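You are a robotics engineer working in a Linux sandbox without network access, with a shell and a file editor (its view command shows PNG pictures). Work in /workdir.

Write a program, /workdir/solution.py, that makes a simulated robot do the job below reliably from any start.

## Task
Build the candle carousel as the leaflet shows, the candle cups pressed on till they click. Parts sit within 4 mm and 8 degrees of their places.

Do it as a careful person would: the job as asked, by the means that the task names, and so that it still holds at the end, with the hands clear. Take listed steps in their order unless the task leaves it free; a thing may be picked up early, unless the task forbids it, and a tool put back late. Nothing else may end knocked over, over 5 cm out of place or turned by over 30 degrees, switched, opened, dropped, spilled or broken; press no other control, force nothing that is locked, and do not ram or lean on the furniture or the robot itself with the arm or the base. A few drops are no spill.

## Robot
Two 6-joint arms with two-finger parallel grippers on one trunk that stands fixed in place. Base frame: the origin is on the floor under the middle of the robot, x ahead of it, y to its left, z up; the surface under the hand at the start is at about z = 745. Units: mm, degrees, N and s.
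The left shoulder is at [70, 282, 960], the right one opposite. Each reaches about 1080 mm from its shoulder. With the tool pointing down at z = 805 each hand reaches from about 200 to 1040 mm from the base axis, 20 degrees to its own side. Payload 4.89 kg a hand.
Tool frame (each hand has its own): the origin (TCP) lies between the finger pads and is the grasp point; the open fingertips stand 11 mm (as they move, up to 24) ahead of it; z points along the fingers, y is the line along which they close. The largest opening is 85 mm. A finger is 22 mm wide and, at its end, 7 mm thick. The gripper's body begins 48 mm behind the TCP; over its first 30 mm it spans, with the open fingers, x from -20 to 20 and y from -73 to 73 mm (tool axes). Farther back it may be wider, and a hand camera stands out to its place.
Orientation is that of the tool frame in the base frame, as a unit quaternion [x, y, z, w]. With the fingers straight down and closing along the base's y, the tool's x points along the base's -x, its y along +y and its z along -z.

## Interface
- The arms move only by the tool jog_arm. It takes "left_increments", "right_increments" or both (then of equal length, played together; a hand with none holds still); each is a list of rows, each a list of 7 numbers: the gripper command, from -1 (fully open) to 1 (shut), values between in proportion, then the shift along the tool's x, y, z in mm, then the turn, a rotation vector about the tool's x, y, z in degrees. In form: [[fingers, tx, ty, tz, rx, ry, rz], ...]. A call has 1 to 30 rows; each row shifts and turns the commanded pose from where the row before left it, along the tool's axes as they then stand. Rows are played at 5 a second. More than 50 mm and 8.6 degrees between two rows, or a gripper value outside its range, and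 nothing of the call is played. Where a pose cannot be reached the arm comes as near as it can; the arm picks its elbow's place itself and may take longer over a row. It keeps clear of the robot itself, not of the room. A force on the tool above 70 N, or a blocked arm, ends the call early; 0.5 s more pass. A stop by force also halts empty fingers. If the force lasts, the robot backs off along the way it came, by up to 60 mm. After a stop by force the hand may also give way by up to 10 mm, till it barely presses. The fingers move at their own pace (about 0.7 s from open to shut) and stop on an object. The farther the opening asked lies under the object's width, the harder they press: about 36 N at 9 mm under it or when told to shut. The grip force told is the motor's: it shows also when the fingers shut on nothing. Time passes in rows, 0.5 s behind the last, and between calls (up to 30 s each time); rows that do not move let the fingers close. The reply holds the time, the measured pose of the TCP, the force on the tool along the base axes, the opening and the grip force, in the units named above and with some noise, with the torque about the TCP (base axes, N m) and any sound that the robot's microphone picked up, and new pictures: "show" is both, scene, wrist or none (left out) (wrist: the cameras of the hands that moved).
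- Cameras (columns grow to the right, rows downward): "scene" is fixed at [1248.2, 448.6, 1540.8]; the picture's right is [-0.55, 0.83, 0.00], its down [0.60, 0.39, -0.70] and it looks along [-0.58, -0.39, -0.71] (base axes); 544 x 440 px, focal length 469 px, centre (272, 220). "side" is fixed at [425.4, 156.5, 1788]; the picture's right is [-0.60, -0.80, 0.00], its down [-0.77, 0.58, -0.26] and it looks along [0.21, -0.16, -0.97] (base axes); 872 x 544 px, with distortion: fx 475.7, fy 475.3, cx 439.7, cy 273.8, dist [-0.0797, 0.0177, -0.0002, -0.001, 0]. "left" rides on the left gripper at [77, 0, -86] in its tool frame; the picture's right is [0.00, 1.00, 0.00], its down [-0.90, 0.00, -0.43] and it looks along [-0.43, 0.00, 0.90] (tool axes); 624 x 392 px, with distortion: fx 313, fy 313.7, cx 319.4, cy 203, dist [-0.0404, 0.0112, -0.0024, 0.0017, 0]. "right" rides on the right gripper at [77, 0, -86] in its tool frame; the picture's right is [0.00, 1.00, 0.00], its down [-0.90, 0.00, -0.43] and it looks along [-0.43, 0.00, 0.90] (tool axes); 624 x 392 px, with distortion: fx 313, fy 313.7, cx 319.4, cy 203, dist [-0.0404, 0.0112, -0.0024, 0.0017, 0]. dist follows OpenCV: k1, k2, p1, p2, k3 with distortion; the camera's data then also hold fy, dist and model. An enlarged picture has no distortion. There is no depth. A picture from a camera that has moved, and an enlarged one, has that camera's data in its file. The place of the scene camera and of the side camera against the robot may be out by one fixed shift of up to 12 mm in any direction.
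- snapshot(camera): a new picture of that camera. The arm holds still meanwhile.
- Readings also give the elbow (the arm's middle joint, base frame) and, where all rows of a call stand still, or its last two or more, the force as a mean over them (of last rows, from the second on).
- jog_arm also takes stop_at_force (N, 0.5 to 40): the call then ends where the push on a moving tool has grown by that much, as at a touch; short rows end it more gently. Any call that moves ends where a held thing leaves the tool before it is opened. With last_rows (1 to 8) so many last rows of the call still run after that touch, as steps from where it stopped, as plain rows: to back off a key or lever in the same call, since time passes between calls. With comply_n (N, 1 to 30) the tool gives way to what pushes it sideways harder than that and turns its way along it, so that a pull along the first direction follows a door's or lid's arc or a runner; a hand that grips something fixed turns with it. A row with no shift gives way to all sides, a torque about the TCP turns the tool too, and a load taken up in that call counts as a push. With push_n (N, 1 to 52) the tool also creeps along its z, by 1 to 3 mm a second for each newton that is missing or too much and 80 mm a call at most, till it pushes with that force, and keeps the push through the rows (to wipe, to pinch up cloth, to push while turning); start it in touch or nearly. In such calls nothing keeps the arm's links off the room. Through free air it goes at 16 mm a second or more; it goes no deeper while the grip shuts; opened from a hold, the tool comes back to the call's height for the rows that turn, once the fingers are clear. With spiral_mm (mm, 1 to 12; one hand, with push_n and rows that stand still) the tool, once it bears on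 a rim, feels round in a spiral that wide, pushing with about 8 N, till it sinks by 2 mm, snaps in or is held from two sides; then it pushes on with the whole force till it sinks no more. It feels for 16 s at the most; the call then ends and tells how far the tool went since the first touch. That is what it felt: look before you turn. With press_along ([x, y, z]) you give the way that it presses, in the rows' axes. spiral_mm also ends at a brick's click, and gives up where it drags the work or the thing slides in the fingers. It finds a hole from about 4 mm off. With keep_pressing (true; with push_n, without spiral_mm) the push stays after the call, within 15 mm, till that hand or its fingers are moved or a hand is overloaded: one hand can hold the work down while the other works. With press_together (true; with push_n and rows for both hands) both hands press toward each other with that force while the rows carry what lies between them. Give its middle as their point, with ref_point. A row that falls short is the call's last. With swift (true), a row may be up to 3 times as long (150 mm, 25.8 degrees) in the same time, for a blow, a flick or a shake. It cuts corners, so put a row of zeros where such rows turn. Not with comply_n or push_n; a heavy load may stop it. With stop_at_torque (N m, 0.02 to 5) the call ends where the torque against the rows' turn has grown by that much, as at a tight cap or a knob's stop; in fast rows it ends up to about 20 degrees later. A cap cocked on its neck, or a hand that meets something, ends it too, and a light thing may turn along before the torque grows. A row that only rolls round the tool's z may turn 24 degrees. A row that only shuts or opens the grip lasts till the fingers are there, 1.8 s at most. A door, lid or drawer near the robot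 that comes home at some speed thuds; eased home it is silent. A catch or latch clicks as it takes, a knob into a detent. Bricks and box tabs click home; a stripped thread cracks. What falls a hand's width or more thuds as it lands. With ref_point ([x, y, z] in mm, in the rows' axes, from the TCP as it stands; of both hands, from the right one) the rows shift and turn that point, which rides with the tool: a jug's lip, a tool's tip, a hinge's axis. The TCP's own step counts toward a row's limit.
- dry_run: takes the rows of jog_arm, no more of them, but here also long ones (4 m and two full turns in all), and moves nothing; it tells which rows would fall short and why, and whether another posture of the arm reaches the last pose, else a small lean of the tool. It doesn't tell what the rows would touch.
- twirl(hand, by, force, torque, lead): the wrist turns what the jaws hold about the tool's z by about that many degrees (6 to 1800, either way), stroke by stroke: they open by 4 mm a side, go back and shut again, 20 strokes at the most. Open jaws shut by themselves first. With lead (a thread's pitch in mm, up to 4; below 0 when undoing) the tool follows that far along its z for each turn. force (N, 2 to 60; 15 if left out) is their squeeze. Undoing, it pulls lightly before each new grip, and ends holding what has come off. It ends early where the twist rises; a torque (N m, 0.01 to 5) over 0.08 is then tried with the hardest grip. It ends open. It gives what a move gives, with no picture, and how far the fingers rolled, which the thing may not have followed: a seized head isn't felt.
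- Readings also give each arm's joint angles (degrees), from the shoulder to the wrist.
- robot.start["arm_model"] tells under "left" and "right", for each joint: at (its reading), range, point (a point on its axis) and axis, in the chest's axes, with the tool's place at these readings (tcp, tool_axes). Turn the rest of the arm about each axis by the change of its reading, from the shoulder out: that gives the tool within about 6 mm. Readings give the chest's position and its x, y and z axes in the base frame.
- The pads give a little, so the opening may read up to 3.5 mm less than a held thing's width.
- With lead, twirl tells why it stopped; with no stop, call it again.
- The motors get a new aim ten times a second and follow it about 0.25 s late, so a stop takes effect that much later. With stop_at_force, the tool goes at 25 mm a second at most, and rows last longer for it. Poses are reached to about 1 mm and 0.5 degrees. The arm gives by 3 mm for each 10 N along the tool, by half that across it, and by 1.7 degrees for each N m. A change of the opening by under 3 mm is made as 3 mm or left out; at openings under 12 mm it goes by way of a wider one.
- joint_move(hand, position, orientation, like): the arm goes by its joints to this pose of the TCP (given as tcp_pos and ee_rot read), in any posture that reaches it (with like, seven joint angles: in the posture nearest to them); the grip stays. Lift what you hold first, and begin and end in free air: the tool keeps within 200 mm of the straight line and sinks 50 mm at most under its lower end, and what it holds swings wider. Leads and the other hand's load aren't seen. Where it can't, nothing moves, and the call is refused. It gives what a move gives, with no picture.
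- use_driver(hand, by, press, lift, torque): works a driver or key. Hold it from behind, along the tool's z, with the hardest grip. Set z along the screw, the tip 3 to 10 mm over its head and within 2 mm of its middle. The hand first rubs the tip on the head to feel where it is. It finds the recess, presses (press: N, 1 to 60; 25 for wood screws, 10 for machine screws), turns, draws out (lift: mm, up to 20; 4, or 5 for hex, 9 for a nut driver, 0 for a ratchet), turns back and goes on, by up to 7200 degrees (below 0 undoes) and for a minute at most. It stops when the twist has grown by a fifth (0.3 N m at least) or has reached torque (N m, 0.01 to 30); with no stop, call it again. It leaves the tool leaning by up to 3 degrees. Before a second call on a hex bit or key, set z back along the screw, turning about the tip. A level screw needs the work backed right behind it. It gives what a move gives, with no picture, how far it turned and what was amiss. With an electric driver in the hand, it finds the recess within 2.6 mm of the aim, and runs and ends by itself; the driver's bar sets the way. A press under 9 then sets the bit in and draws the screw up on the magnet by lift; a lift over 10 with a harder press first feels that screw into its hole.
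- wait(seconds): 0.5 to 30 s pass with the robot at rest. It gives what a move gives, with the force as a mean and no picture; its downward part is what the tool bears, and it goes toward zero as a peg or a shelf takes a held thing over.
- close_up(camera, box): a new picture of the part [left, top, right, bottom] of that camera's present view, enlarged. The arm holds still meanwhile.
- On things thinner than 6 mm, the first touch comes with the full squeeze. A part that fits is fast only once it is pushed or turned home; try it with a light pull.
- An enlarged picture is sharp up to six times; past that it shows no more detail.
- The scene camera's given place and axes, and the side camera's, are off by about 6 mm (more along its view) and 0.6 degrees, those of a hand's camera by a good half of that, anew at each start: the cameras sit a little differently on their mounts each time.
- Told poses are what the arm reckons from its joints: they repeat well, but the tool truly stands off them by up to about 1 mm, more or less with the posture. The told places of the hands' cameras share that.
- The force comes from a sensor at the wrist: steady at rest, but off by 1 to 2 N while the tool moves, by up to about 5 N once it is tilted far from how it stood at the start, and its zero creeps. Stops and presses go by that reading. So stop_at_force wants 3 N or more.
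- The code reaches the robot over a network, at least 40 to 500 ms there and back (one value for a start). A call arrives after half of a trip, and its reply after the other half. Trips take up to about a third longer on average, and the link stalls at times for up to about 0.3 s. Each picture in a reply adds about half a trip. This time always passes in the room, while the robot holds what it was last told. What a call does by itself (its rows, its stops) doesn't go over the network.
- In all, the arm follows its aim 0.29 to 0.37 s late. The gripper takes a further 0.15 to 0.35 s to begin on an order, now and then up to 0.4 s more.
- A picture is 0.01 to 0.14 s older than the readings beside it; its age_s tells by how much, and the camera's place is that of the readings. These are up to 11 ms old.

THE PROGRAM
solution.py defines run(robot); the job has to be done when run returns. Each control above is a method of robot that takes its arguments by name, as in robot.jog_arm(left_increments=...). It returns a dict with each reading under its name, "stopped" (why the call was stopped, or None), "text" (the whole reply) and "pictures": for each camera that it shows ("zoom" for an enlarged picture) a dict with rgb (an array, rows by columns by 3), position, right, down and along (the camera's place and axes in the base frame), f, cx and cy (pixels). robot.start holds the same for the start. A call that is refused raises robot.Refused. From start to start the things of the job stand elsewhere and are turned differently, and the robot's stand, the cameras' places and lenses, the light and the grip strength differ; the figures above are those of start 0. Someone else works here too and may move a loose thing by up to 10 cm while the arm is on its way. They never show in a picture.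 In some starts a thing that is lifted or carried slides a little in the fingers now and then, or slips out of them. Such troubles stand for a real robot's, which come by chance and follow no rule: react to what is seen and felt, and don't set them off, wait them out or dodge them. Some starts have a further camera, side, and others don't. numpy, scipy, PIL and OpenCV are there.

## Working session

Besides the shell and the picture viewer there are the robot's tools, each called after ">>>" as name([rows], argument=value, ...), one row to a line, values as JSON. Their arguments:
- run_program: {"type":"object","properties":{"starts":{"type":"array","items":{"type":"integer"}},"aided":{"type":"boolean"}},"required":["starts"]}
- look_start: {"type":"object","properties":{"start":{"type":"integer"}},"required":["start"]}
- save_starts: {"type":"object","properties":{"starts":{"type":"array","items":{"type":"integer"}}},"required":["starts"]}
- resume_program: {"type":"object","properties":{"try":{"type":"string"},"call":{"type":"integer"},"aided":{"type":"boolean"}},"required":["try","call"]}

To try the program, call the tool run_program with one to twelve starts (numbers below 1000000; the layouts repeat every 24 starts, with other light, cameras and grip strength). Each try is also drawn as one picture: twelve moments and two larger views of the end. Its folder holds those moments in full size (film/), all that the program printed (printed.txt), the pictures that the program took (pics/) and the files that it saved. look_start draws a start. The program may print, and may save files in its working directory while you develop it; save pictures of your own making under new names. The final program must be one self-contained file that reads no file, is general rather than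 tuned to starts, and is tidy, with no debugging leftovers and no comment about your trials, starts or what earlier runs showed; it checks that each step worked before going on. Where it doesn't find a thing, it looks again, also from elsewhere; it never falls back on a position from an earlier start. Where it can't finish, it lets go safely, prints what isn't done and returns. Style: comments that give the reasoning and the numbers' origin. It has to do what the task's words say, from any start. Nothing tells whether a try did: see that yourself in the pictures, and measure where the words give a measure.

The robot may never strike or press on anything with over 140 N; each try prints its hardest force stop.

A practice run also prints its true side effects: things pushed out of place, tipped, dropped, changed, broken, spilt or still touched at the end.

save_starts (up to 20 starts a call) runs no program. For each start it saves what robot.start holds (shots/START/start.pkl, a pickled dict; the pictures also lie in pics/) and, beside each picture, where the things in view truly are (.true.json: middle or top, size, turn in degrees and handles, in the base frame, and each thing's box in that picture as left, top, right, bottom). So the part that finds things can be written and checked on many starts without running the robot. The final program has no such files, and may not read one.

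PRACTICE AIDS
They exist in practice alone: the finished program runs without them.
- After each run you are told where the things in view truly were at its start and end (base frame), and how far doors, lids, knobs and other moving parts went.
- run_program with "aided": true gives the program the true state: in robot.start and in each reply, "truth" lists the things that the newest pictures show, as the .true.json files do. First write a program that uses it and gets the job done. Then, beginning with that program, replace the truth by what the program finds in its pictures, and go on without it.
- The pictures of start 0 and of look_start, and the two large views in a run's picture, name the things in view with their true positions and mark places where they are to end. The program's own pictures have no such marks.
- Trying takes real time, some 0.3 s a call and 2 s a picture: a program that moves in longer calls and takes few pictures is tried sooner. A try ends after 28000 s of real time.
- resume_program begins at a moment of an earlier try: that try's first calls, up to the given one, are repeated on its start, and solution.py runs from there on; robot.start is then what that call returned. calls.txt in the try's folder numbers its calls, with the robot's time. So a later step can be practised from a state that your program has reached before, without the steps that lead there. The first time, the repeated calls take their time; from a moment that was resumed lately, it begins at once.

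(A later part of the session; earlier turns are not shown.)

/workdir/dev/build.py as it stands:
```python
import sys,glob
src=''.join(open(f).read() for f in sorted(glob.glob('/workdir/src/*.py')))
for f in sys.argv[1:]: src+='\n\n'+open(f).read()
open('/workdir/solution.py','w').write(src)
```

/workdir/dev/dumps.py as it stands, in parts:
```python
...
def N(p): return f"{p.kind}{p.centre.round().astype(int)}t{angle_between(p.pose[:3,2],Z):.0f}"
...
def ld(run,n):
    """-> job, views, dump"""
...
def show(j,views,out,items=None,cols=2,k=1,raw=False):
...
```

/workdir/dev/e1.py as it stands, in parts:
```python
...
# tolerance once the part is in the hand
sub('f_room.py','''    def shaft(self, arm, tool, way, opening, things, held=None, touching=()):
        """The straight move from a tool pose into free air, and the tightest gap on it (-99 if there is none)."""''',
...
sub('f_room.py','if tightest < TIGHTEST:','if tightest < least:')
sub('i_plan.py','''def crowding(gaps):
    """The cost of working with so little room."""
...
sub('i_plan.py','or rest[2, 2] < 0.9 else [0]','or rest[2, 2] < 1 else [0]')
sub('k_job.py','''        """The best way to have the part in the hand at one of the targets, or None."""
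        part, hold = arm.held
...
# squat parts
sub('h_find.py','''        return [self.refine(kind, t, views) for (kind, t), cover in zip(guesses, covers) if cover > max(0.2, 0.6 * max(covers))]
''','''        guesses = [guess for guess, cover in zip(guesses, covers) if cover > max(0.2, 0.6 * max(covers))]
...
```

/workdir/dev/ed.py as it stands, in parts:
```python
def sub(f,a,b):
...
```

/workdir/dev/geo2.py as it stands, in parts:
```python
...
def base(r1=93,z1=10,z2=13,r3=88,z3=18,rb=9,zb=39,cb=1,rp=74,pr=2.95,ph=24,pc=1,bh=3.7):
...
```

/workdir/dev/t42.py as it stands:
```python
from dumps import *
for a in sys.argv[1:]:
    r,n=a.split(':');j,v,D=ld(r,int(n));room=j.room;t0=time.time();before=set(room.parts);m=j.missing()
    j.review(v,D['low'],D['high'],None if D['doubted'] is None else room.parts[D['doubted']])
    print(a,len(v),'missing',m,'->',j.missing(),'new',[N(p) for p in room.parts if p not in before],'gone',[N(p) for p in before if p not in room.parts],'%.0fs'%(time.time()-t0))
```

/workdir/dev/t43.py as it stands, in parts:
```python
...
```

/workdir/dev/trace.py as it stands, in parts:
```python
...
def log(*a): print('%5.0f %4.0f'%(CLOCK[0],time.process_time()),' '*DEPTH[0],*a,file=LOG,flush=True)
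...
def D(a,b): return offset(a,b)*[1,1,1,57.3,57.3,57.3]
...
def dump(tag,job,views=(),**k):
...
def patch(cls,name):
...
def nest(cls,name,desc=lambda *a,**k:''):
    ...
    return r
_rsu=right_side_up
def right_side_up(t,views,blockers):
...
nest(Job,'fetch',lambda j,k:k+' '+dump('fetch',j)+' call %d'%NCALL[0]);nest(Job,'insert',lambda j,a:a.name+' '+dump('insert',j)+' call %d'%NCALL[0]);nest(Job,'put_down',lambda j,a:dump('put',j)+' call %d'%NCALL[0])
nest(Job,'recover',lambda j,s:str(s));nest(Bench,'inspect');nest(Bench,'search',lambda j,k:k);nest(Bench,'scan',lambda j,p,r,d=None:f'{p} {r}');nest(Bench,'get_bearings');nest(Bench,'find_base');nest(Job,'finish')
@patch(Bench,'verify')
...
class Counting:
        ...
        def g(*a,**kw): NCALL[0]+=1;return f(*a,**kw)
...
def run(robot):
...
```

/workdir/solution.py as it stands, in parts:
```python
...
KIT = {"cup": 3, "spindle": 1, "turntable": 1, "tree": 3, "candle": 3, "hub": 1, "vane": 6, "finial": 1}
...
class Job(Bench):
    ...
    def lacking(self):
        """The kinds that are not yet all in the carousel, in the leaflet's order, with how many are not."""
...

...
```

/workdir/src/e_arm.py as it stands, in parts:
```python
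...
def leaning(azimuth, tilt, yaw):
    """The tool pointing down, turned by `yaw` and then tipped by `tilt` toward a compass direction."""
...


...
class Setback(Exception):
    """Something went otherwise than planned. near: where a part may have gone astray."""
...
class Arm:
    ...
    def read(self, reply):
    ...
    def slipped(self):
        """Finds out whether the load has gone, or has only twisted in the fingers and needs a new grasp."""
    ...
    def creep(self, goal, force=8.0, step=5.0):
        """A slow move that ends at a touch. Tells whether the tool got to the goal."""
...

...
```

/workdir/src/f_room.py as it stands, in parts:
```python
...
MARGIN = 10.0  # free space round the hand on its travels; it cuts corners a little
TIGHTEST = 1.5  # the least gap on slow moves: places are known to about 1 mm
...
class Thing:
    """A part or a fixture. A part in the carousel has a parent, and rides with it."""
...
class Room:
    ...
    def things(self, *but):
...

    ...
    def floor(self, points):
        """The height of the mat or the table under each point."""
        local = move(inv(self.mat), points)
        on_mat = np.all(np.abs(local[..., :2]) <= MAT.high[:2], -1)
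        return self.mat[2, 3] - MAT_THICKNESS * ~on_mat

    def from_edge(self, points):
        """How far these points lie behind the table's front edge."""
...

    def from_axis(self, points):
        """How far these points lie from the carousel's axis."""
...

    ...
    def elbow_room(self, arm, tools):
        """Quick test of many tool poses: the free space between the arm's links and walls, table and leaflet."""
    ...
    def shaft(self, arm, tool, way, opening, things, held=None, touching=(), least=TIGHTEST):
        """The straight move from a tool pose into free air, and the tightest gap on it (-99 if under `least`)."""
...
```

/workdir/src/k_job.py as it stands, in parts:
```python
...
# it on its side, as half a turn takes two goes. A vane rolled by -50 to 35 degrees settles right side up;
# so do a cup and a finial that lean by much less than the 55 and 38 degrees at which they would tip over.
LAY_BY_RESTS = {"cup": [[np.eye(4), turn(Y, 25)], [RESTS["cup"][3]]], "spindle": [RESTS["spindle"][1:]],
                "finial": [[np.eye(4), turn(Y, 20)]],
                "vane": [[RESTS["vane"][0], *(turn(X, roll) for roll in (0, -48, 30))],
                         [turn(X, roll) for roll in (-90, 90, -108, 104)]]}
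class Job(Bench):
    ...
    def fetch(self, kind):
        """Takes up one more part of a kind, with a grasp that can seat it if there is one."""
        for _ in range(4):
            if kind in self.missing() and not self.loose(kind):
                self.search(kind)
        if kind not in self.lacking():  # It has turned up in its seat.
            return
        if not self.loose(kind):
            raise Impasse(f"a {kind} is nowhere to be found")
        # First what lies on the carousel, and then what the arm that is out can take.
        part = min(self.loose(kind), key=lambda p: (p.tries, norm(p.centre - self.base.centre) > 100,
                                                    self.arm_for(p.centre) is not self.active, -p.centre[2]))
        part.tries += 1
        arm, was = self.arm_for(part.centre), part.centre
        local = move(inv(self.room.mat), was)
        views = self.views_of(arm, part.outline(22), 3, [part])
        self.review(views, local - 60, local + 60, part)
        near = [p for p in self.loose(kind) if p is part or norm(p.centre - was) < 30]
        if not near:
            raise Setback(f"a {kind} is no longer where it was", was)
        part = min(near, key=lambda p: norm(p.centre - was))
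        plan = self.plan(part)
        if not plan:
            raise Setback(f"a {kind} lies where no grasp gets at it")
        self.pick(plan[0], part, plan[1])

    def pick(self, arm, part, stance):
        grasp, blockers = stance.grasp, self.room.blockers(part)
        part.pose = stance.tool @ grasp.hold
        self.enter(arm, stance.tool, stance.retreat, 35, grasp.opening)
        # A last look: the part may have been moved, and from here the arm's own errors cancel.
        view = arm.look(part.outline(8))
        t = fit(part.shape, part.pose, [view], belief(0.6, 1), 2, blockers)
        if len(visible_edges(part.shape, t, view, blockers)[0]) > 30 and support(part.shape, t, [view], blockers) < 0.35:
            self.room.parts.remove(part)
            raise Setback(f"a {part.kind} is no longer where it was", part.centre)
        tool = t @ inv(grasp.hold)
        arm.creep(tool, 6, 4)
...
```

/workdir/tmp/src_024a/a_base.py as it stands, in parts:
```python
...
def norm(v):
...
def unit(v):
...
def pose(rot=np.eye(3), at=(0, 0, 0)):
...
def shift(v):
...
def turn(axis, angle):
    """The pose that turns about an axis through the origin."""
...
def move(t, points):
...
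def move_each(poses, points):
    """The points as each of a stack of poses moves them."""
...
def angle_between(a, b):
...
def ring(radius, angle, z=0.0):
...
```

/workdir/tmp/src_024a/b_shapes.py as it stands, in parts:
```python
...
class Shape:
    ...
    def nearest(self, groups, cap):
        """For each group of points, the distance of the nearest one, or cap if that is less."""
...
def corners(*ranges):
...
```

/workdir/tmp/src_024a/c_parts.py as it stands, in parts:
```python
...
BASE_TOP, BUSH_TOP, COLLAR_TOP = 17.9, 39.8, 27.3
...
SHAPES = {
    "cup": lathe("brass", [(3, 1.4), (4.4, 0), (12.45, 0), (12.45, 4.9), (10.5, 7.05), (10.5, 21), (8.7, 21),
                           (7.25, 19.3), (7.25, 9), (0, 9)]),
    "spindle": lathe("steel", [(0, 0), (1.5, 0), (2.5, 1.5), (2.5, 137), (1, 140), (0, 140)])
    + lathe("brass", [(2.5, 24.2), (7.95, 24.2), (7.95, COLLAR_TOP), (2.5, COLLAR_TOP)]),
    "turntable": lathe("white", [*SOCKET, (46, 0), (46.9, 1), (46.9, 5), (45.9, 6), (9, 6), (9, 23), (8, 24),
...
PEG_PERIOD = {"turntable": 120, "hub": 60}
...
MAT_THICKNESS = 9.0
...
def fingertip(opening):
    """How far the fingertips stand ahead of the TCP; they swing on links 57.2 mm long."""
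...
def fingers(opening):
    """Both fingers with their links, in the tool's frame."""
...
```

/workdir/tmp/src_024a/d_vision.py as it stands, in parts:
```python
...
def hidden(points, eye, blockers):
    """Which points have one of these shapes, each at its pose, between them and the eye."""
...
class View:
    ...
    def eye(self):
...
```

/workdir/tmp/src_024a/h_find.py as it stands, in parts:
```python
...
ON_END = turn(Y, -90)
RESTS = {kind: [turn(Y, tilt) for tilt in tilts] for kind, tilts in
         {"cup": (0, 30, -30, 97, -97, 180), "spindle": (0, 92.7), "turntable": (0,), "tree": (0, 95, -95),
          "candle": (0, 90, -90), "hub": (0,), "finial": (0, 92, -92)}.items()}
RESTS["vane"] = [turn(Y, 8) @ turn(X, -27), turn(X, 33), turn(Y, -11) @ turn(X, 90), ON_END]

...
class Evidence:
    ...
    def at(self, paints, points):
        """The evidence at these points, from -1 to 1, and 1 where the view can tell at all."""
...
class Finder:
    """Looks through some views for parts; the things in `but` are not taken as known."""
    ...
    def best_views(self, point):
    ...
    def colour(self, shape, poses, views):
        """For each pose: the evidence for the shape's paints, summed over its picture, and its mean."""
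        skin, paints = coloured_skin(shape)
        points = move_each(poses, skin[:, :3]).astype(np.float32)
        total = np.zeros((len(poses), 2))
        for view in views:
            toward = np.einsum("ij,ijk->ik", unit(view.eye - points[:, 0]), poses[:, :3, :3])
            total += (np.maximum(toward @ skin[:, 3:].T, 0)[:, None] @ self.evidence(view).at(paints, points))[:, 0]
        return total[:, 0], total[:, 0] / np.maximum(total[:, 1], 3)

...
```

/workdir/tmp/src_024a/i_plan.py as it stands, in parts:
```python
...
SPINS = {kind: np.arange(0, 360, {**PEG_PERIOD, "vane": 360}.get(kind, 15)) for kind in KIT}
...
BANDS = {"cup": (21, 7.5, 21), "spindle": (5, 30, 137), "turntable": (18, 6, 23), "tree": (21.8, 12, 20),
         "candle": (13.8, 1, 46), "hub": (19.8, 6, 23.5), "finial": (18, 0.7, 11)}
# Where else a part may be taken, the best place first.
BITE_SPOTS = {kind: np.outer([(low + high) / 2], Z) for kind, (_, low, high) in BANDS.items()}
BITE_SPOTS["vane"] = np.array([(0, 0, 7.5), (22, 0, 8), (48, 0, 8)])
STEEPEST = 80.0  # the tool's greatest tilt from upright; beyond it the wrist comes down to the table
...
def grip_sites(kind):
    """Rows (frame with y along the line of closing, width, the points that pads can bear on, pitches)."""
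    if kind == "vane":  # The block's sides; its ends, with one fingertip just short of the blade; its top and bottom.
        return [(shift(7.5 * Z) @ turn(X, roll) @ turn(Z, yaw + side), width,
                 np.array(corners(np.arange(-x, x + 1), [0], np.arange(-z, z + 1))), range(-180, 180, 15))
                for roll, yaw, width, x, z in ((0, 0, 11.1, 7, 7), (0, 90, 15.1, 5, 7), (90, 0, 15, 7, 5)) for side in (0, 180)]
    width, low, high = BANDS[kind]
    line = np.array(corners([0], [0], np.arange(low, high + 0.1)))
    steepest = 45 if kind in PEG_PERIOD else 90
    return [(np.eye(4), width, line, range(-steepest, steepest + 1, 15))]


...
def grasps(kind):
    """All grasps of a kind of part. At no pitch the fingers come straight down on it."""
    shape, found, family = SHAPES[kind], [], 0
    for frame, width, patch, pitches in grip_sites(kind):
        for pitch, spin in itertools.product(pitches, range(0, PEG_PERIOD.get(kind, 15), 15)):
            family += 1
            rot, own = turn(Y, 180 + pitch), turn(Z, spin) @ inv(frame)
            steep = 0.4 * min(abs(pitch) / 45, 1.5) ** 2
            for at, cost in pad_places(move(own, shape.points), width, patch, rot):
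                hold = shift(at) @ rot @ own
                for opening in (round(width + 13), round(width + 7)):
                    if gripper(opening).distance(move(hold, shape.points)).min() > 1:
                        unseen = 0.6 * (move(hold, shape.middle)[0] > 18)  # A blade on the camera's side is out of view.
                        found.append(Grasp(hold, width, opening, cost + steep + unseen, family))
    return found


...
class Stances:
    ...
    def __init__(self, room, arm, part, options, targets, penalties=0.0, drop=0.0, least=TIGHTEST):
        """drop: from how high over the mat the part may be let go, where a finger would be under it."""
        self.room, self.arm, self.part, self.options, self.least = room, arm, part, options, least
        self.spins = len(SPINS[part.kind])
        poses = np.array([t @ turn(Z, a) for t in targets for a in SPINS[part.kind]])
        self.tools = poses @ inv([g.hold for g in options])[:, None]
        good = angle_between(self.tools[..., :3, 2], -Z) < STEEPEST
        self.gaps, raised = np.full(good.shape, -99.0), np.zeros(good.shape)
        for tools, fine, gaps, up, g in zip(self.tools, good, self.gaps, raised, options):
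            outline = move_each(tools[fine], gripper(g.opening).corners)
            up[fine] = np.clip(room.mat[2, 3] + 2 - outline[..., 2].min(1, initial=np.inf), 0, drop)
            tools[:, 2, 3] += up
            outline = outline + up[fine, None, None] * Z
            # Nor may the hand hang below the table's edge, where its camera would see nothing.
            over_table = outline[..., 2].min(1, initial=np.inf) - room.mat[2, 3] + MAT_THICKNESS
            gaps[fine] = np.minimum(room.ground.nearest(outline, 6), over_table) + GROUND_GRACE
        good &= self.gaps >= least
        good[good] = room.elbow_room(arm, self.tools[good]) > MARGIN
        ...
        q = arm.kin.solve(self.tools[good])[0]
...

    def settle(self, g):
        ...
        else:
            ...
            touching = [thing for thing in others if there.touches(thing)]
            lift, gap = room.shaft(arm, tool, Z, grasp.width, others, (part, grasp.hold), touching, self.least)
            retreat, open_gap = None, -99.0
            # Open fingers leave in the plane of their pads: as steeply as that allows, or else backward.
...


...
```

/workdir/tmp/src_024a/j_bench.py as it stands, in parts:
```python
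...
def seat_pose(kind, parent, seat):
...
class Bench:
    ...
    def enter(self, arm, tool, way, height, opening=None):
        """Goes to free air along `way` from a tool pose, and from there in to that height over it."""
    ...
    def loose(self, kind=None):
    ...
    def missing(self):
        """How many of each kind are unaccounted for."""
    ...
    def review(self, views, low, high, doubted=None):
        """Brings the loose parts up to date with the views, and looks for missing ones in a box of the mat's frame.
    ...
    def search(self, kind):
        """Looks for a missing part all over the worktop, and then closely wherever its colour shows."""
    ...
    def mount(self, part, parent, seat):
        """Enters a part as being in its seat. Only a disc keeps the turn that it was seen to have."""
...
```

View /workdir/tmp/a.png

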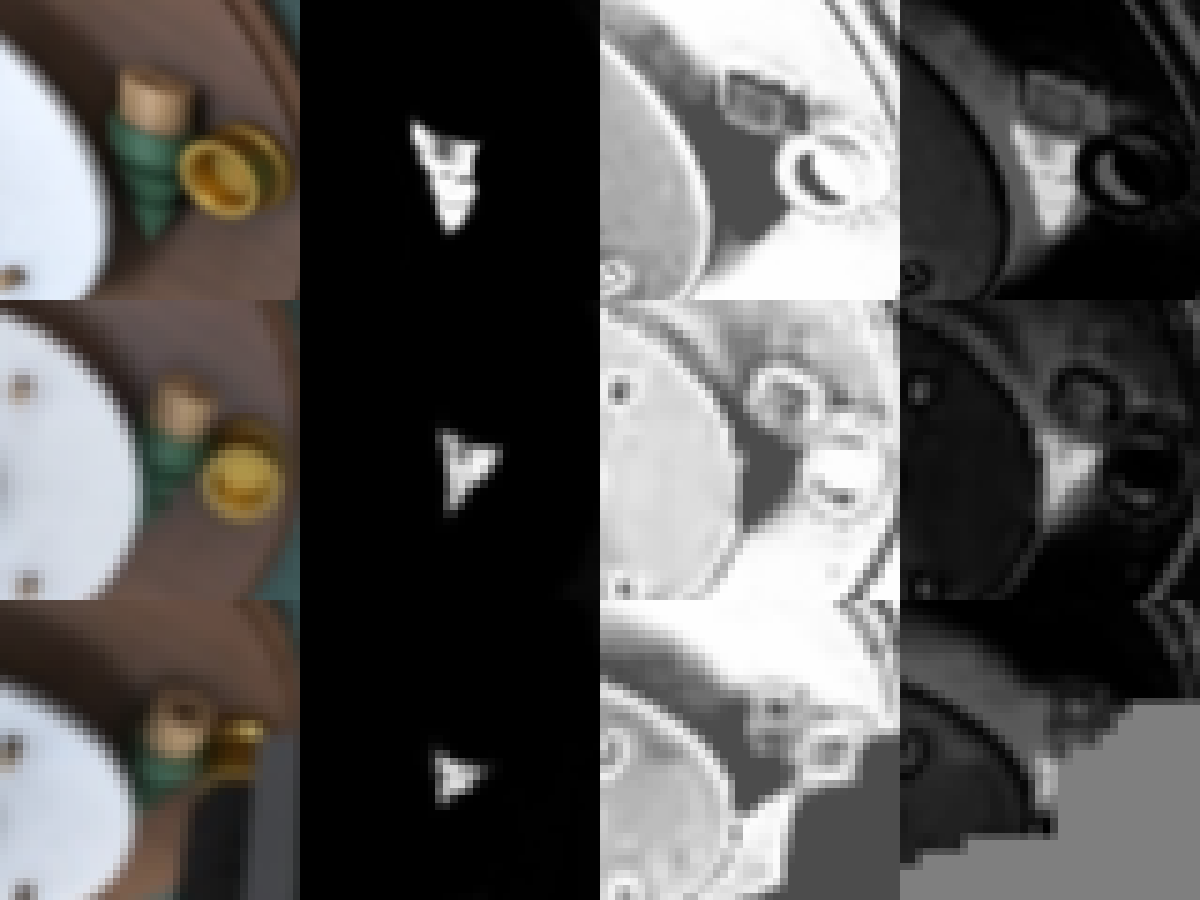

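```bash
cd /workdir/dev; cat > /tmp/e.py <<'EOF'
from ed import sub
# ---- finder
sub('h_find.py','''            total += (np.maximum(toward @ skin[:, 3:].T, 0)[:, None] @ self.evidence(view).at(paints, points))[:, 0]
''','''            facing = np.maximum(toward @ skin[:, 3:].T, 0)
            if len(poses) == 1:  # too slow for many
                facing *= ~hidden(points[0] + skin[:, 3:] @ poses[0, :3, :3].T, view.eye, self.known)
            total += (facing[:, None] @ self.evidence(view).at(paints, points))[:, 0]
''')
sub('h_find.py','''RESTS = {kind: [turn(Y, tilt) for tilt in tilts] for kind, tilts in
         {"cup": (0, 30, -30, 97, -97, 180), "spindle": (0, 92.7), "turntable": (0,), "tree": (0, 95, -95),
          "candle": (0, 90, -90), "hub": (0,), "finial": (0, 92, -92)}.items()}
''','''DISC_TILTS = (0, 18, -18, 157, -157, 180)  # flat, leaning on something, and upside down on boss and pegs
RESTS = {kind: [turn(Y, tilt) for tilt in tilts] for kind, tilts in
         {"cup": (0, 30, -30, 97, -97, 180), "spindle": (0, 92.7), "turntable": DISC_TILTS, "tree": (0, 95, -95),
          "candle": (0, 90, -90), "hub": DISC_TILTS, "finial": (0, 92, -92)}.items()}
''')
# ---- planner
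sub('i_plan.py','''BITE_SPOTS = {kind: np.outer([(low + high) / 2], Z) for kind, (_, low, high) in BANDS.items()}
''','''BITE_SPOTS = {kind: np.outer([(low + high) / 2, *{"spindle": (10, 50, 125), "tree": (4, 30), "candle": (3, 44)}.get(kind, ())], Z)
              for kind, (_, low, high) in BANDS.items()}
''')
sub('i_plan.py','''    steepest = 45 if kind in PEG_PERIOD else 90
    return [(np.eye(4), width, line, range(-steepest, steepest + 1, 15))]
''','''    if kind not in PEG_PERIOD:
        return [(np.eye(4), width, line, range(-90, 91, 15))]
    # A disc is taken by its boss, or by its 6 mm rim if it lies upside down.
    rim = np.array(corners(np.arange(-2, 3), [0], np.arange(-6, 7)))
    return [(np.eye(4), width, line, range(-45, 46, 15)),
            *((shift([40, 0, 3]) @ turn(Y, 90) @ turn(Z, side), 6, rim, [0]) for side in (-90, 90))]
''')
sub('i_plan.py','turn(Z, spin) @ inv(frame)','inv(frame) @ turn(Z, spin)')
sub('i_plan.py','''            lift, gap = room.shaft(arm, tool, Z, grasp.width, others, (part, grasp.hold), touching, self.least)
''','''            gap, outward = -99.0, unit((there.centre - room.base.centre) * [1, 1, 0])
            for slant in self.slants:
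                if gap < self.least:
                    lift, gap = room.shaft(arm, tool, unit(Z + slant * outward), grasp.width, others, (part, grasp.hold), touching, self.least)
''')
sub('i_plan.py','''        self.spins = len(SPINS[part.kind])
''','''        self.spins = len(SPINS[part.kind])
        # A part that has fallen into the carousel may have to come out from under a disc.
        self.slants = (0, 0.6, 2.5) if targets[0] is part.pose and room.from_axis(part.centre) < 110 else (0,)
''')
s=open('/workdir/src/i_plan.py').read()
s+='''

def plan_shove(room, arms, part, random):
    """(arm, tool pose, way in, stroke) for the shut fingertips to push a part toward open ground, or None."""
    others, points = room.things(part), move(part.pose, part.shape.points[::len(part.shape.points) // 500 + 1])
    taken = np.vstack([move(thing.pose, thing.shape.points[::3]) for thing in others])
    taken = taken[norm(taken - part.centre) < part.shape.radius + 110]

    def merit(stroke):
        """The room gained at the stroke's end, less what stands in its way. 2 mm up, the part is clear of what bears it."""
        slid = points + 2 * Z + np.linspace(0, 1, 9)[:, None, None] * stroke
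        gaps = np.min([thing.shape.nearest(move(inv(thing.pose), slid), 20) for thing in others] + [room.ground.nearest(slid, 20) + 18], 0)
        end = part.centre + stroke
        return (gaps[-1] + 4 * min(gaps.min() - min(gaps[0], 0), 0) + min(room.from_axis(end), 130) / 3
                + min(room.from_edge(end), 120) / 3 + random.uniform(0, 5))

    strokes = sorted((ring(length, a) for length, a in corners((20, 35, 50), range(0, 360, 20))), key=merit, reverse=True)
    for stroke, arm in itertools.product(strokes[:30], arms):
        ahead = (points - part.centre) @ unit(stroke)
        back = points[np.argmin(ahead + norm(points - part.centre - np.outer(ahead, unit(stroke))))]
        # Hands at random, upright or leaning, with their tips just behind the part and deep enough to catch it.
        tools = np.array([shift(back - behind * unit(stroke) - deep * Z) @ leaning(azimuth, max(tilt, 0), yaw) @ shift(-fingertip(0) * Z)
                          for behind, deep, azimuth, tilt, yaw in random.uniform((8, 0, 0, -10, 0), (18, 6, 360, 55, 360), (300, 5))])
        tools = tools[np.argsort(tools[:, 2, 3] * 0.2 + tools[:, 2, 2])]
        for part_way in (0, 1, 0.5):
            moved = shift(part_way * stroke) @ tools
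            near = np.vstack([taken, points]) if part_way == 0 else taken
            tools = tools[(room.elbow_room(arm, moved) > MARGIN) & (fingers(0).nearest(move_each(inv(moved), near), 2) > TIGHTEST)]
        for tool in tools[:12]:
            if room.gaps(arm, np.array([shift(k * stroke) @ tool for k in np.linspace(0, 1, 11)]), 0, things=others).min() >= TIGHTEST:
                way, gap = room.shaft(arm, tool, -tool[:3, 2], 0, room.things())
                if gap >= TIGHTEST:
                    return arm, tool, way, stroke
    return None
'''
open('/workdir/src/i_plan.py','w').write(s)
# ---- job
sub('k_job.py','''# so do a cup and a finial that lean by much less than the 55 and 38 degrees at which they would tip over.
''','''# so do a cup, a finial and a disc that lean by much less than the 55, 38 and 80 degrees at which they would tip over.
''')
sub('k_job.py','''                "finial": [[np.eye(4), turn(Y, 20)]],
''','''                "finial": [[np.eye(4), turn(Y, 20)]], **{disc: [[np.eye(4), turn(Y, 30)]] for disc in PEG_PERIOD},
''')
sub('k_job.py','''        for _ in range(4):
            if kind in self.missing() and not self.loose(kind):
                self.search(kind)
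''','''        for first in (True, False, False, False):
            if kind in self.missing() and (first or not self.loose(kind)):
                self.search(kind)
''')
sub('k_job.py','''        if not plan:
            raise Setback(f"a {kind} lies where no grasp gets at it")
        self.pick(plan[0], part, plan[1])
''','''        if not plan:
            self.shove(part)
            raise Setback(f"a {kind} lay where no grasp gets at it", part.centre)
        self.pick(plan[0], part, plan[1])

    def shove(self, part):
        """Pushes a part out of a tight place, with too little force to harm what it may meet."""
        plan = plan_shove(self.room, sorted(self.ready, key=lambda arm: arm is not self.active), part, self.random)
        if plan:
            arm, tool, way, stroke = plan
            self.enter(arm, tool, way, 0, 0)
            self.room.parts.remove(part)
            arm.creep(shift(stroke) @ tool, 5, 2)
            arm.creep(tool)
''')
EOF
PYTHONPATH=. python3 /tmp/e.py; grep -n "def nearest" -A22 ../src/b_shapes.py
cat > t44.py <<'EOF'
from dumps import *
for a in sys.argv[1:]:
    r,n,kind=a.split(':');j,v,D=ld(r,int(n));room=j.room
    for part in j.loose(kind):
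        if room.from_axis(part.centre)>150: continue
        t0=time.time();p=j.plan(part);t1=time.time()
        print(a,N(part),'plan',p and (p[0].name,p[1].grasp.rough,p[1].tool[:3,2].round(2),p[1].lift.round()),'%.1fs'%(t1-t0))
        for k in range(3):
            t1=time.time();p=plan_shove(room,j.ready,part,j.random)
            print('   shove',p and (p[0].name,(move(p[1],fingertip(0)*Z)-part.centre).round(),p[1][:3,2].round(2),p[2].round(),p[3].round()),'axis',part.pose[:3,2].round(2),'out',unit(part.centre-j.base.centre).round(2),'%.1fs'%(time.time()-t1))
EOF
export OMP_NUM_THREADS=1 OPENBLAS_NUM_THREADS=1; python3 t42.py 023_start260:31 023_start260:46 023_start260:48;  python3 t44.py 023_start260:49:tree 023_start262:77:candle 023_start256:115:vane
```

```text
42:    def nearest(self, groups, cap):
43-        """For each group of points, the distance of the nearest one, or cap if that is less."""
44-        group, index = np.nonzero(np.all((groups > self.low - cap) & (groups < self.high + cap), -1))
45-        least = np.full(len(groups), float(cap))
46-        if len(group):
47-            np.minimum.at(least, group, self.distance(groups[group, index]))
48-        return least
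49-
50-    def hides(self, points, eye, grow=-0.3):
51-        """Which points have this shape between them and the eye.
52-
53-        The first 2.5 mm of a ray don't count, so the rim of a bore shows although solids have no bores.
54-        """
55-        rays = eye - points
56-        heights = self.planes[:, :3] @ points.T - self.planes[:, 3:] - grow
57-        rates = self.planes[:, :3] @ unit(rays).T + 1e-12
58-        crossing = -heights / rates
59-        enter = np.maximum.reduceat(np.where(rates < 0, crossing, 2.5), self.starts)
60-        leave = np.minimum.reduceat(np.where(rates > 0, crossing, norm(rays)), self.starts)
61-        return (leave > enter).any(0)
62-
63-    def showing(self, eye):
64-        """The edges on the outline and the creases between faces turned to the eye.
023_start260:31 3 missing {'tree': 1} -> {} new ['tree[783  30 783]t94'] gone [] 1s
023_start260:46 3 missing {'tree': 2} -> {'tree': 2} new [] gone [] 1s
023_start260:48 3 missing {'tree': 1} -> {'tree': 1} new [] gone [] 1s
023_start260:49:tree tree[745   6 781]t104 plan ('right', False, array([ 0.48,  0.04, -0.88]), array([-30.,   9.,  51.])) 3.2s
   shove ('left', array([ 15., -25.,  -0.]), array([ 0.6 ,  0.27, -0.76]), array([-42., -19.,  53.]), array([-25.,  43.,   0.])) axis [-0.97 -0.07 -0.24] out [-0.95  0.28  0.11] 0.6s
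   shove ('left', array([  7., -27.,   1.]), array([ 0.4 ,  0.65, -0.64]), array([-32., -52.,  52.]), array([-9., 49.,  0.])) axis [-0.97 -0.07 -0.24] out [-0.95  0.28  0.11] 4.2s
   shove ('left', array([  6., -21.,   1.]), array([ 0.28,  0.67, -0.69]), array([-19., -47.,  48.]), array([-9., 49.,  0.])) axis [-0.97 -0.07 -0.24] out [-0.95  0.28  0.11] 2.4s
023_start262:77:candle candle[766 105 760]t90 plan ('left', True, array([ 0.13, -0.18, -0.97]), array([ 0.,  0., 70.])) 7.6s
   shove ('left', array([45., 17., -6.]), array([ 0.,  0., -1.]), array([-0., -0., 70.]), array([-19.,  -7.,   0.])) axis [-0.95 -0.32  0.  ] out [-0.34  0.93 -0.1 ] 1.6s
   shove ('left', array([45., 17., -6.]), array([ 0.,  0., -1.]), array([-0., -0., 70.]), array([-19.,  -7.,   0.])) axis [-0.95 -0.32  0.  ] out [-0.34  0.93 -0.1 ] 1.6s
   shove ('left', array([44., 17., -5.]), array([ 0.02, -0.02, -1.  ]), array([-2.,  2., 70.]), array([-19.,  -7.,   0.])) axis [-0.95 -0.32  0.  ] out [-0.34  0.93 -0.1 ] 0.7s
023_start262:77:candle candle[794  89 760]t90 plan None 6.2s
   shove ('left', array([45., 10., -3.]), array([-0.13, -0.46, -0.88]), array([11., 37., 70.]), array([-19.,  -7.,   0.])) axis [-1.    0.07  0.  ] out [-0.15  0.98 -0.13] 4.8s
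   shove ('left', array([47., -1., -1.]), array([-0.15, -0.53, -0.83]), array([14., 48., 75.]), array([-20.,   0.,   0.])) axis [-1.    0.07  0.  ] out [-0.15  0.98 -0.13] 1.8s
   shove ('left', array([47., 11., -2.]), array([-0.19, -0.25, -0.95]), array([13., 18., 66.]), array([-19.,  -7.,   0.])) axis [-1.    0.07  0.  ] out [-0.15  0.98 -0.13] 4.5s
023_start256:115:vane vane[834 -29 909]t81 plan None 12.5s
   shove ('left', array([ 22., -45.,  -7.]), array([ 0.46,  0.4 , -0.79]), array([-18., -16.,  32.]), array([-10.,  17.,   0.])) axis [0.96 0.23 0.16] out [ 0.18 -0.14  0.98] 4.5s
   shove ('left', array([ 24., -47.,  -9.]), array([ 0.34,  0.07, -0.94]), array([-10.,  -2.,  28.]), array([-10.,  17.,   0.])) axis [0.96 0.23 0.16] out [ 0.18 -0.14  0.98] 4.7s
   shove ('left', array([ 24., -47.,  -8.]), array([ 0.42,  0.32, -0.85]), array([-13., -10.,  25.]), array([-10.,  17.,   0.])) axis [0.96 0.23 0.16] out [ 0.18 -0.14  0.98] 4.9s
```

```bash
cd /workdir/dev; export OMP_NUM_THREADS=1 OPENBLAS_NUM_THREADS=1; python3 t43.py 023_start260:48:green "(783,28,781)"; cp ../tmp/a.png ../tmp/b.png; python3 t43.py 023_start260:46:green "(745,6,781)"; python3 -c "
import cv2,numpy as np
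cv2.imwrite('/workdir/tmp/a.png',cv2.resize(np.hstack([cv2.imread('/workdir/tmp/b.png'),cv2.imread('/workdir/tmp/a.png')]),None,fx=.55,fy=.55))"
```

```text
[-0.38  0.16 -0.1 ] 3.3950999168440976
[ 0.11  0.42 -0.22] 3.361633622285456
[-0.32  0.22 -0.26] 3.0703903327334743
[[787.  33. 780.]]
[787.  33. 780.] [('tree', [777.0, 28.0, 781.0], 12, np.float64(0.31), 0.24), ('tree', [780.0, 30.0, 784.0], 100, np.float64(0.45), 0.21), ('tree', [773.0, 26.0, 786.0], 88, np.float64(0.23), 0.23)]
[-0.28 -0.08 -0.22] 0.9640368349707461
[ 0.02 -0.05 -0.17] 0.8059309864175712
[-0.21 -0.04 -0.19] 0.8873644530980193
[[747.   8. 780.]
 [732.   5. 780.]
 [762.   8. 761.]]
[747.   8. 780.] [('tree', [746.0, 6.0, 781.0], 23, np.float64(0.32), 0.47), ('tree', [746.0, 7.0, 781.0], 97, np.float64(0.36), 0.32), ('tree', [740.0, 6.0, 772.0], 96, np.float64(0.23), 0.3)]
[732.   5. 780.] [('tree', [746.0, 6.0, 781.0], 22, np.float64(0.34), 0.47), ('tree', [746.0, 6.0, 782.0], 91, np.float64(0.36), 0.3), ('tree', [744.0, 7.0, 778.0], 95, np.float64(0.43), 0.3)]
[762.   8. 761.] [('tree', [746.0, 7.0, 781.0], 21, np.float64(0.35), 0.46), ('tree', [748.0, 7.0, 782.0], 88, np.float64(0.29), 0.34), ('tree', [740.0, 6.0, 772.0], 96, np.float64(0.24), 0.3)]
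```

View /workdir/tmp/a.png

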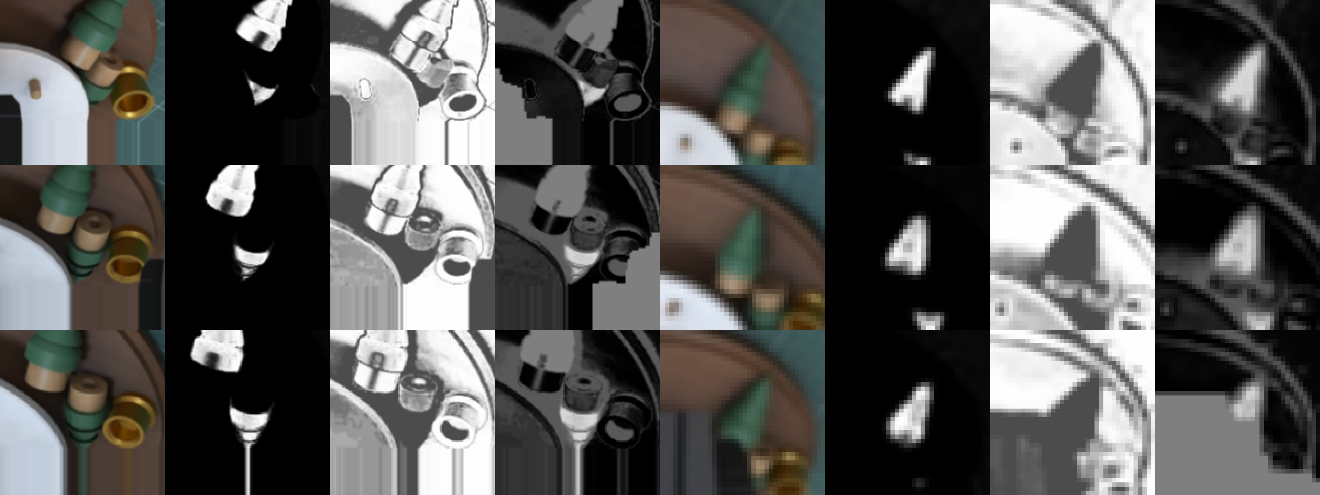

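```bash
cd /workdir/dev; cat > /tmp/e.py <<'EOF'
from ed import sub
sub('f_room.py','''        """The height of the mat or the table under each point."""''','''        """The height of the base, the mat or the table under each point."""''')
sub('f_room.py','''        return self.mat[2, 3] - MAT_THICKNESS * ~on_mat
''','''        return self.mat[2, 3] - MAT_THICKNESS * ~on_mat + BASE_TOP * (self.from_axis(points) < 86)
''')
sub('k_job.py','''        if not plan:
            self.shove(part)
            raise Setback(f"a {kind} lay where no grasp gets at it", part.centre)
        self.pick(plan[0], part, plan[1])
''','''        if plan:
            self.pick(plan[0], part, plan[1])
        elif part.tries > 1:  # By now any neighbour of its kind that can be taken has gone.
            self.shove(part)
            raise Setback(f"a {kind} lay where no grasp gets at it", part.centre)
''')
EOF
PYTHONPATH=. python3 /tmp/e.py; grep -n "\.floor(" ../src/*; export OMP_NUM_THREADS=1 OPENBLAS_NUM_THREADS=1; python3 t42.py 023_start260:31 023_start260:46 023_start260:48 023_start255:26 023_start255:29 023_start255:30;  grep "review d" ../runs/023_start241/log.txt | sed -n 6,16p | cut -c1-100
```

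```text
../src/h_find.py:164:        borne = points[..., 2] > self.room.floor(points)
../src/h_find.py:189:            gap = (feet[..., 2] - self.room.floor(feet)).min(1)
023_start260:31 3 missing {'tree': 1} -> {} new ['tree[784  30 784]t90'] gone [] 1s
023_start260:46 3 missing {'tree': 2} -> {'tree': 1} new ['tree[744   6 782]t104'] gone [] 1s
023_start260:48 3 missing {'tree': 1} -> {'tree': 1} new [] gone [] 1s
023_start255:26 3 missing {'spindle': 1} -> {} new ['spindle[832  14 778]t93'] gone [] 1s
023_start255:29 24 missing {'spindle': 1} -> {'spindle': 1} new [] gone [] 4s
023_start255:30 24 missing {'spindle': 1} -> {} new ['spindle[832  15 778]t93'] gone [] 4s
  303   34   review d016 3 gone [] new [] moved [] missing {}
  351   37   review d021 3 gone [] new [] moved [] missing {}
  398   40   review d026 3 gone [] new [] moved [] missing {}
  444   50    review d029 3 gone [] new [] moved [('candle[793 131 786]t2', [-0.0, 2.0, 1.0, 2.0, -0
  511   62    review d031 24 gone [] new [] moved [('vane[ 863 -191  759]t28', [-0.0, -3.0, -1.0, 4.
  535   71     review d032 3 gone [] new [] moved [('finial[ 930 -181  768]t1', [1.0, -0.0, -1.0, -0
  546   77     review d033 3 gone [] new [] moved [] missing {'turntable': 1}
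  557   83     review d034 3 gone [] new [] moved [('finial[ 931 -181  768]t1', [0.0, 1.0, 1.0, -0.0
  569   88     review d035 3 gone [] new [] moved [] missing {'turntable': 1}
  580   94     review d036 3 gone [] new [] moved [('finial[ 929 -181  769]t2', [-1.0, 0.0, 1.0, 0.0
  644  105    review d037 24 gone [] new [] moved [('candle[793 131 785]t1', [-0.0, 0.0, -0.0, 0.0, 
```

```bash
cd /workdir/dev; export OMP_NUM_THREADS=1 OPENBLAS_NUM_THREADS=1; python3 t42.py 023_start241:29 023_start241:31 023_start241:32 023_start241:33 023_start241:34; cat > t45.py <<'EOF'
from dumps import *
r,n,kind=sys.argv[1].split(':');j,v,D=ld(r,int(n));room=j.room
j.review(v,D['low'],D['high'])
show(j,Finder(room,v).best_views(j.loose(kind)[0].centre),'a.png')
for k in ('turntable','hub'): print(k,len(grasps(k)),sum(g.width==6 for g in grasps(k)),[(g.hold[:3,3].round(),round(g.cost,1),g.opening) for g in grasps(k) if g.width==6][:8])
for part in j.loose(kind):
    t0=time.time();p=j.plan(part);t1=time.time()
    print(N(part),'plan',p and (p[0].name,p[1].grasp.rough,p[1].grasp.width,p[1].tool[:3,2].round(2),p[2].tool[:3,2].round(2),angle_between((p[2].tool@p[1].grasp.hold)[:3,2],Z)),'%.1fs'%(t1-t0))
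EOF
python3 t45.py 023_start241:31:turntable
```

```text
023_start241:29 3 missing {'turntable': 1} -> {} new ['turntable[ 859 -102  768]t168'] gone [] 24s
023_start241:31 24 missing {'turntable': 1} -> {} new ['turntable[ 859 -103  767]t167'] gone [] 21s
023_start241:32 3 missing {'turntable': 1} -> {} new ['turntable[ 859 -102  767]t168'] gone [] 4s
023_start241:33 3 missing {'turntable': 1} -> {} new ['turntable[ 860 -103  766]t167'] gone [] 11s
023_start241:34 3 missing {'turntable': 1} -> {} new ['turntable[ 859 -102  767]t168'] gone [] 4s
turntable 958 96 [(array([-0.,  3., 66.]), np.float64(1.9), 19), (array([-0.,  3., 66.]), np.float64(1.9), 13), (array([-0.,  3., 65.]), np.float64(1.4), 19), (array([-0.,  3., 65.]), np.float64(1.4), 13), (array([-0.,  3., 64.]), np.float64(1.1), 19), (array([-0.,  3., 64.]), np.float64(1.1), 13), (array([-0.,  3., 66.]), np.float64(1.9), 19), (array([-0.,  3., 66.]), np.float64(1.9), 13)]
hub 487 40 [(array([-0.,  3., 66.]), np.float64(1.9), 19), (array([-0.,  3., 66.]), np.float64(1.9), 13), (array([-0.,  3., 66.]), np.float64(1.9), 19), (array([-0.,  3., 66.]), np.float64(1.9), 13), (array([-0.,  3., 65.]), np.float64(1.4), 19), (array([-0.,  3., 65.]), np.float64(1.4), 13), (array([ 4.,  3., 64.]), np.float64(1.3), 19), (array([ 4.,  3., 64.]), np.float64(1.3), 13)]
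turntable[ 859 -103  767]t167 plan None 0.4s
```

View /workdir/tmp/a.png

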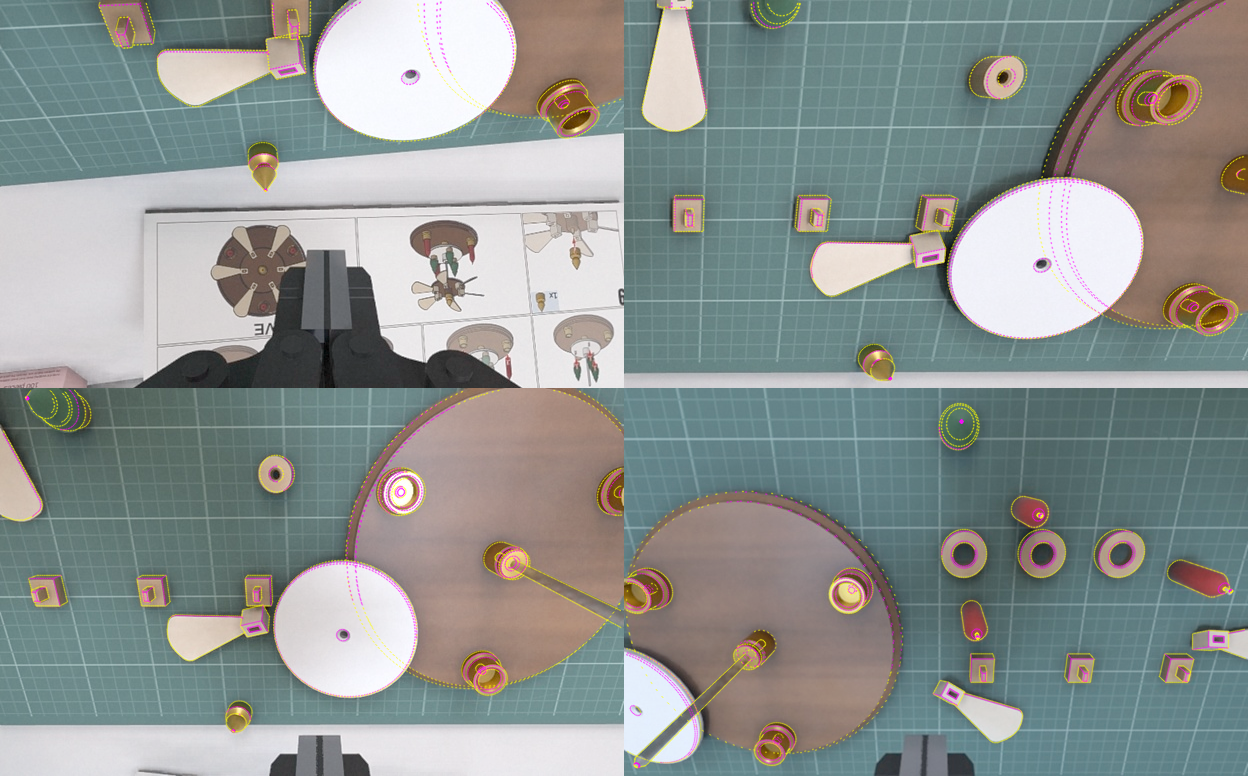

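```bash
cd /workdir/dev; export OMP_NUM_THREADS=1 OPENBLAS_NUM_THREADS=1; cat > t46.py <<'EOF'
from dumps import *
j,v,D=ld('023_start241',31);room=j.room
room.parts=[p for p in room.parts if p.parent or p is j.base]
for kind in ('turntable','hub'):
  part=Thing(kind,SHAPES[kind],np.eye(4));room.parts.append(part)
  if kind=='hub': j.mount(room.parts[-2],room.parts[-3] if room.parts[-3].kind=='spindle' else [p for p in room.parts if p.kind=='spindle'][0],0);room.parts[-2].pose=seat_pose('turntable',room.parts[-2].parent,0)
  for spot in ((-60,-230),(-90,300),(110,-220)):
    out=[]
    for yaw in range(0,360,30):
        t=shift(move(room.mat,[*spot,0]))@turn(Z,yaw)@turn(Y,157)@turn(Z,60)
        part.pose=shift((room.mat[2,3]-move(t,part.shape.corners)[:,2].min())*Z)@t
        t0=time.time();p=j.plan(part)
        out.append('-' if not p else '%s%s%d'%(p[0].name[0],'R'*p[1].grasp.rough,angle_between((p[2].tool@p[1].grasp.hold)[:3,2],Z)))
    print(kind,spot,out,'%.1f'%(time.time()-t0))
EOF
python3 t46.py
```

```text
turntable (-60, -230) ['-', '-', '-', 'r29', 'r29', 'r29', 'r29', 'r29', '-', '-', '-', '-'] 0.4
turntable (-90, 300) ['-', '-', '-', '-', '-', 'r29', 'l29', 'l29', 'l29', 'l29', 'l29', '-'] 0.5
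turntable (110, -220) ['-', '-', '-', '-', '-', '-', '-', '-', '-', '-', '-', '-'] 0.4
hub (-60, -230) ['-', '-', '-', 'r29', 'r29', 'r29', 'r29', 'r29', '-', '-', '-', '-'] 0.3
hub (-90, 300) ['-', '-', '-', '-', '-', 'r29', 'l29', 'l29', 'l29', 'l29', 'l29', '-'] 0.6
hub (110, -220) ['-', '-', '-', '-', '-', 'r29', '-', '-', '-', '-', '-', '-'] 0.3
```

```bash
cd /workdir/dev; cat > x8.py <<'EOF'
# ---- practice only: let go of parts on purpose, to test the recovery; go on after a part that is given up
RND=[None];DROP=[None];RATE=0.4
@patch(Job,'lift')
def _(old,j,arm,top):
    if RND[0] is None: RND[0]=np.random.default_rng(int(abs(j.base.pose[0,3]*1000))%100000)
    r=RND[0];DROP[0]=CLOCK[0]+r.uniform(2,r.choice([13,13,22])) if r.random()<RATE else None
    return old(j,arm,top)
@patch(Job,'push_home')
def _(old,*a): DROP[0]=None;return old(*a)
@patch(Job,'let_go')
def _(old,*a): DROP[0]=None;return old(*a)
@patch(Arm,'jog')
def _(old,a,path,opening=None,**k):
    if not a.held or DROP[0] is None: return old(a,path,opening,**k)
    pts=np.array([t[:3,3] for t in [a.aim,*path]]);run=CLOCK[0]+np.cumsum(np.maximum(norm(np.diff(pts,axis=0))/25*('stop_at_force' in k),.2))
    if run[-1]<DROP[0]: return old(a,path,opening,**k)
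    n=max(int(np.searchsorted(run,DROP[0]))-2,0);DROP[0]=None
    if n and not old(a,path[:n],opening,**k): return False
    held,a.held=a.held,None
    old(a,path[n:n+3],a.opening+14,**k);old(a,[a.aim]*3)
    log('INJECTED',held[0].kind,a.at[:3,3],'axis %.0f'%norm((a.at[:3,3]-JOB[0].base.centre)[:2]),'edge %.0f'%JOB[0].room.from_edge(a.at[:3,3]))
    a.held=held;a.slipped()
JOB=[None]
@patch(Job,'build')
def _(old,j):
    JOB[0]=j
    while True:
        try: return old(j)
        except Impasse as e:
            kind=next(iter(j.lacking()));log('GAVE UP',kind,e,[N(p) for p in j.loose(kind)]);print('GAVE UP',kind,e)
            if kind not in ('tree','candle','vane') or j.active.held: raise
            if kind not in j.missing():
                p=max(j.loose(kind),key=lambda p:p.tries);j.room.parts.remove(p);j.room.fixtures.append(p)
            KIT[kind]-=1;j.get_bearings=lambda:None
import builtins
def print(*a):
    if not str(a[0]).startswith('Setback'): builtins.print(*a)
EOF
python3 - <<'EOF'
s=open('/workdir/dev/trace.py').read()
s=s.replace("nest(Job,'recover'","nest(Job,'shove',lambda j,p:N(p)+' '+dump('shove',j));nest(Job,'recover'")
s=s.replace("_rsu=right_side_up","""_shove=plan_shove
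def plan_shove(room,arms,part,random):
    t=time.process_time();p=_shove(room,arms,part,random)
    log('shove plan',p and (p[0].name,move(p[1],fingertip(0)*Z)-part.centre,p[1][:3,2],p[3]),'%.1fs'%(time.process_time()-t));return p
_rsu=right_side_up""")
open('/workdir/dev/trace.py','w').write(s)
EOF
cd ..; python3 dev/build.py dev/trace.py dev/x8.py; python3 -m pyflakes solution.py 2>/dev/null | head; cat dev/an.sh
```

```text
#!/bin/bash
# anomalies of a run
for d in /workdir/runs/$1_start*; do echo "=== $d"; grep -E '!!|no route|NOT VERIFIED|views [0-9]|TEXT|put_down|follow (base|cup|turntable|hub) False|sits .* False|search|Traceback|Error' $d/log.txt | grep -v "snap\|click" | cut -c1-${2:-150} | head -${3:-24}; tail -1 $d/log.txt; done
```

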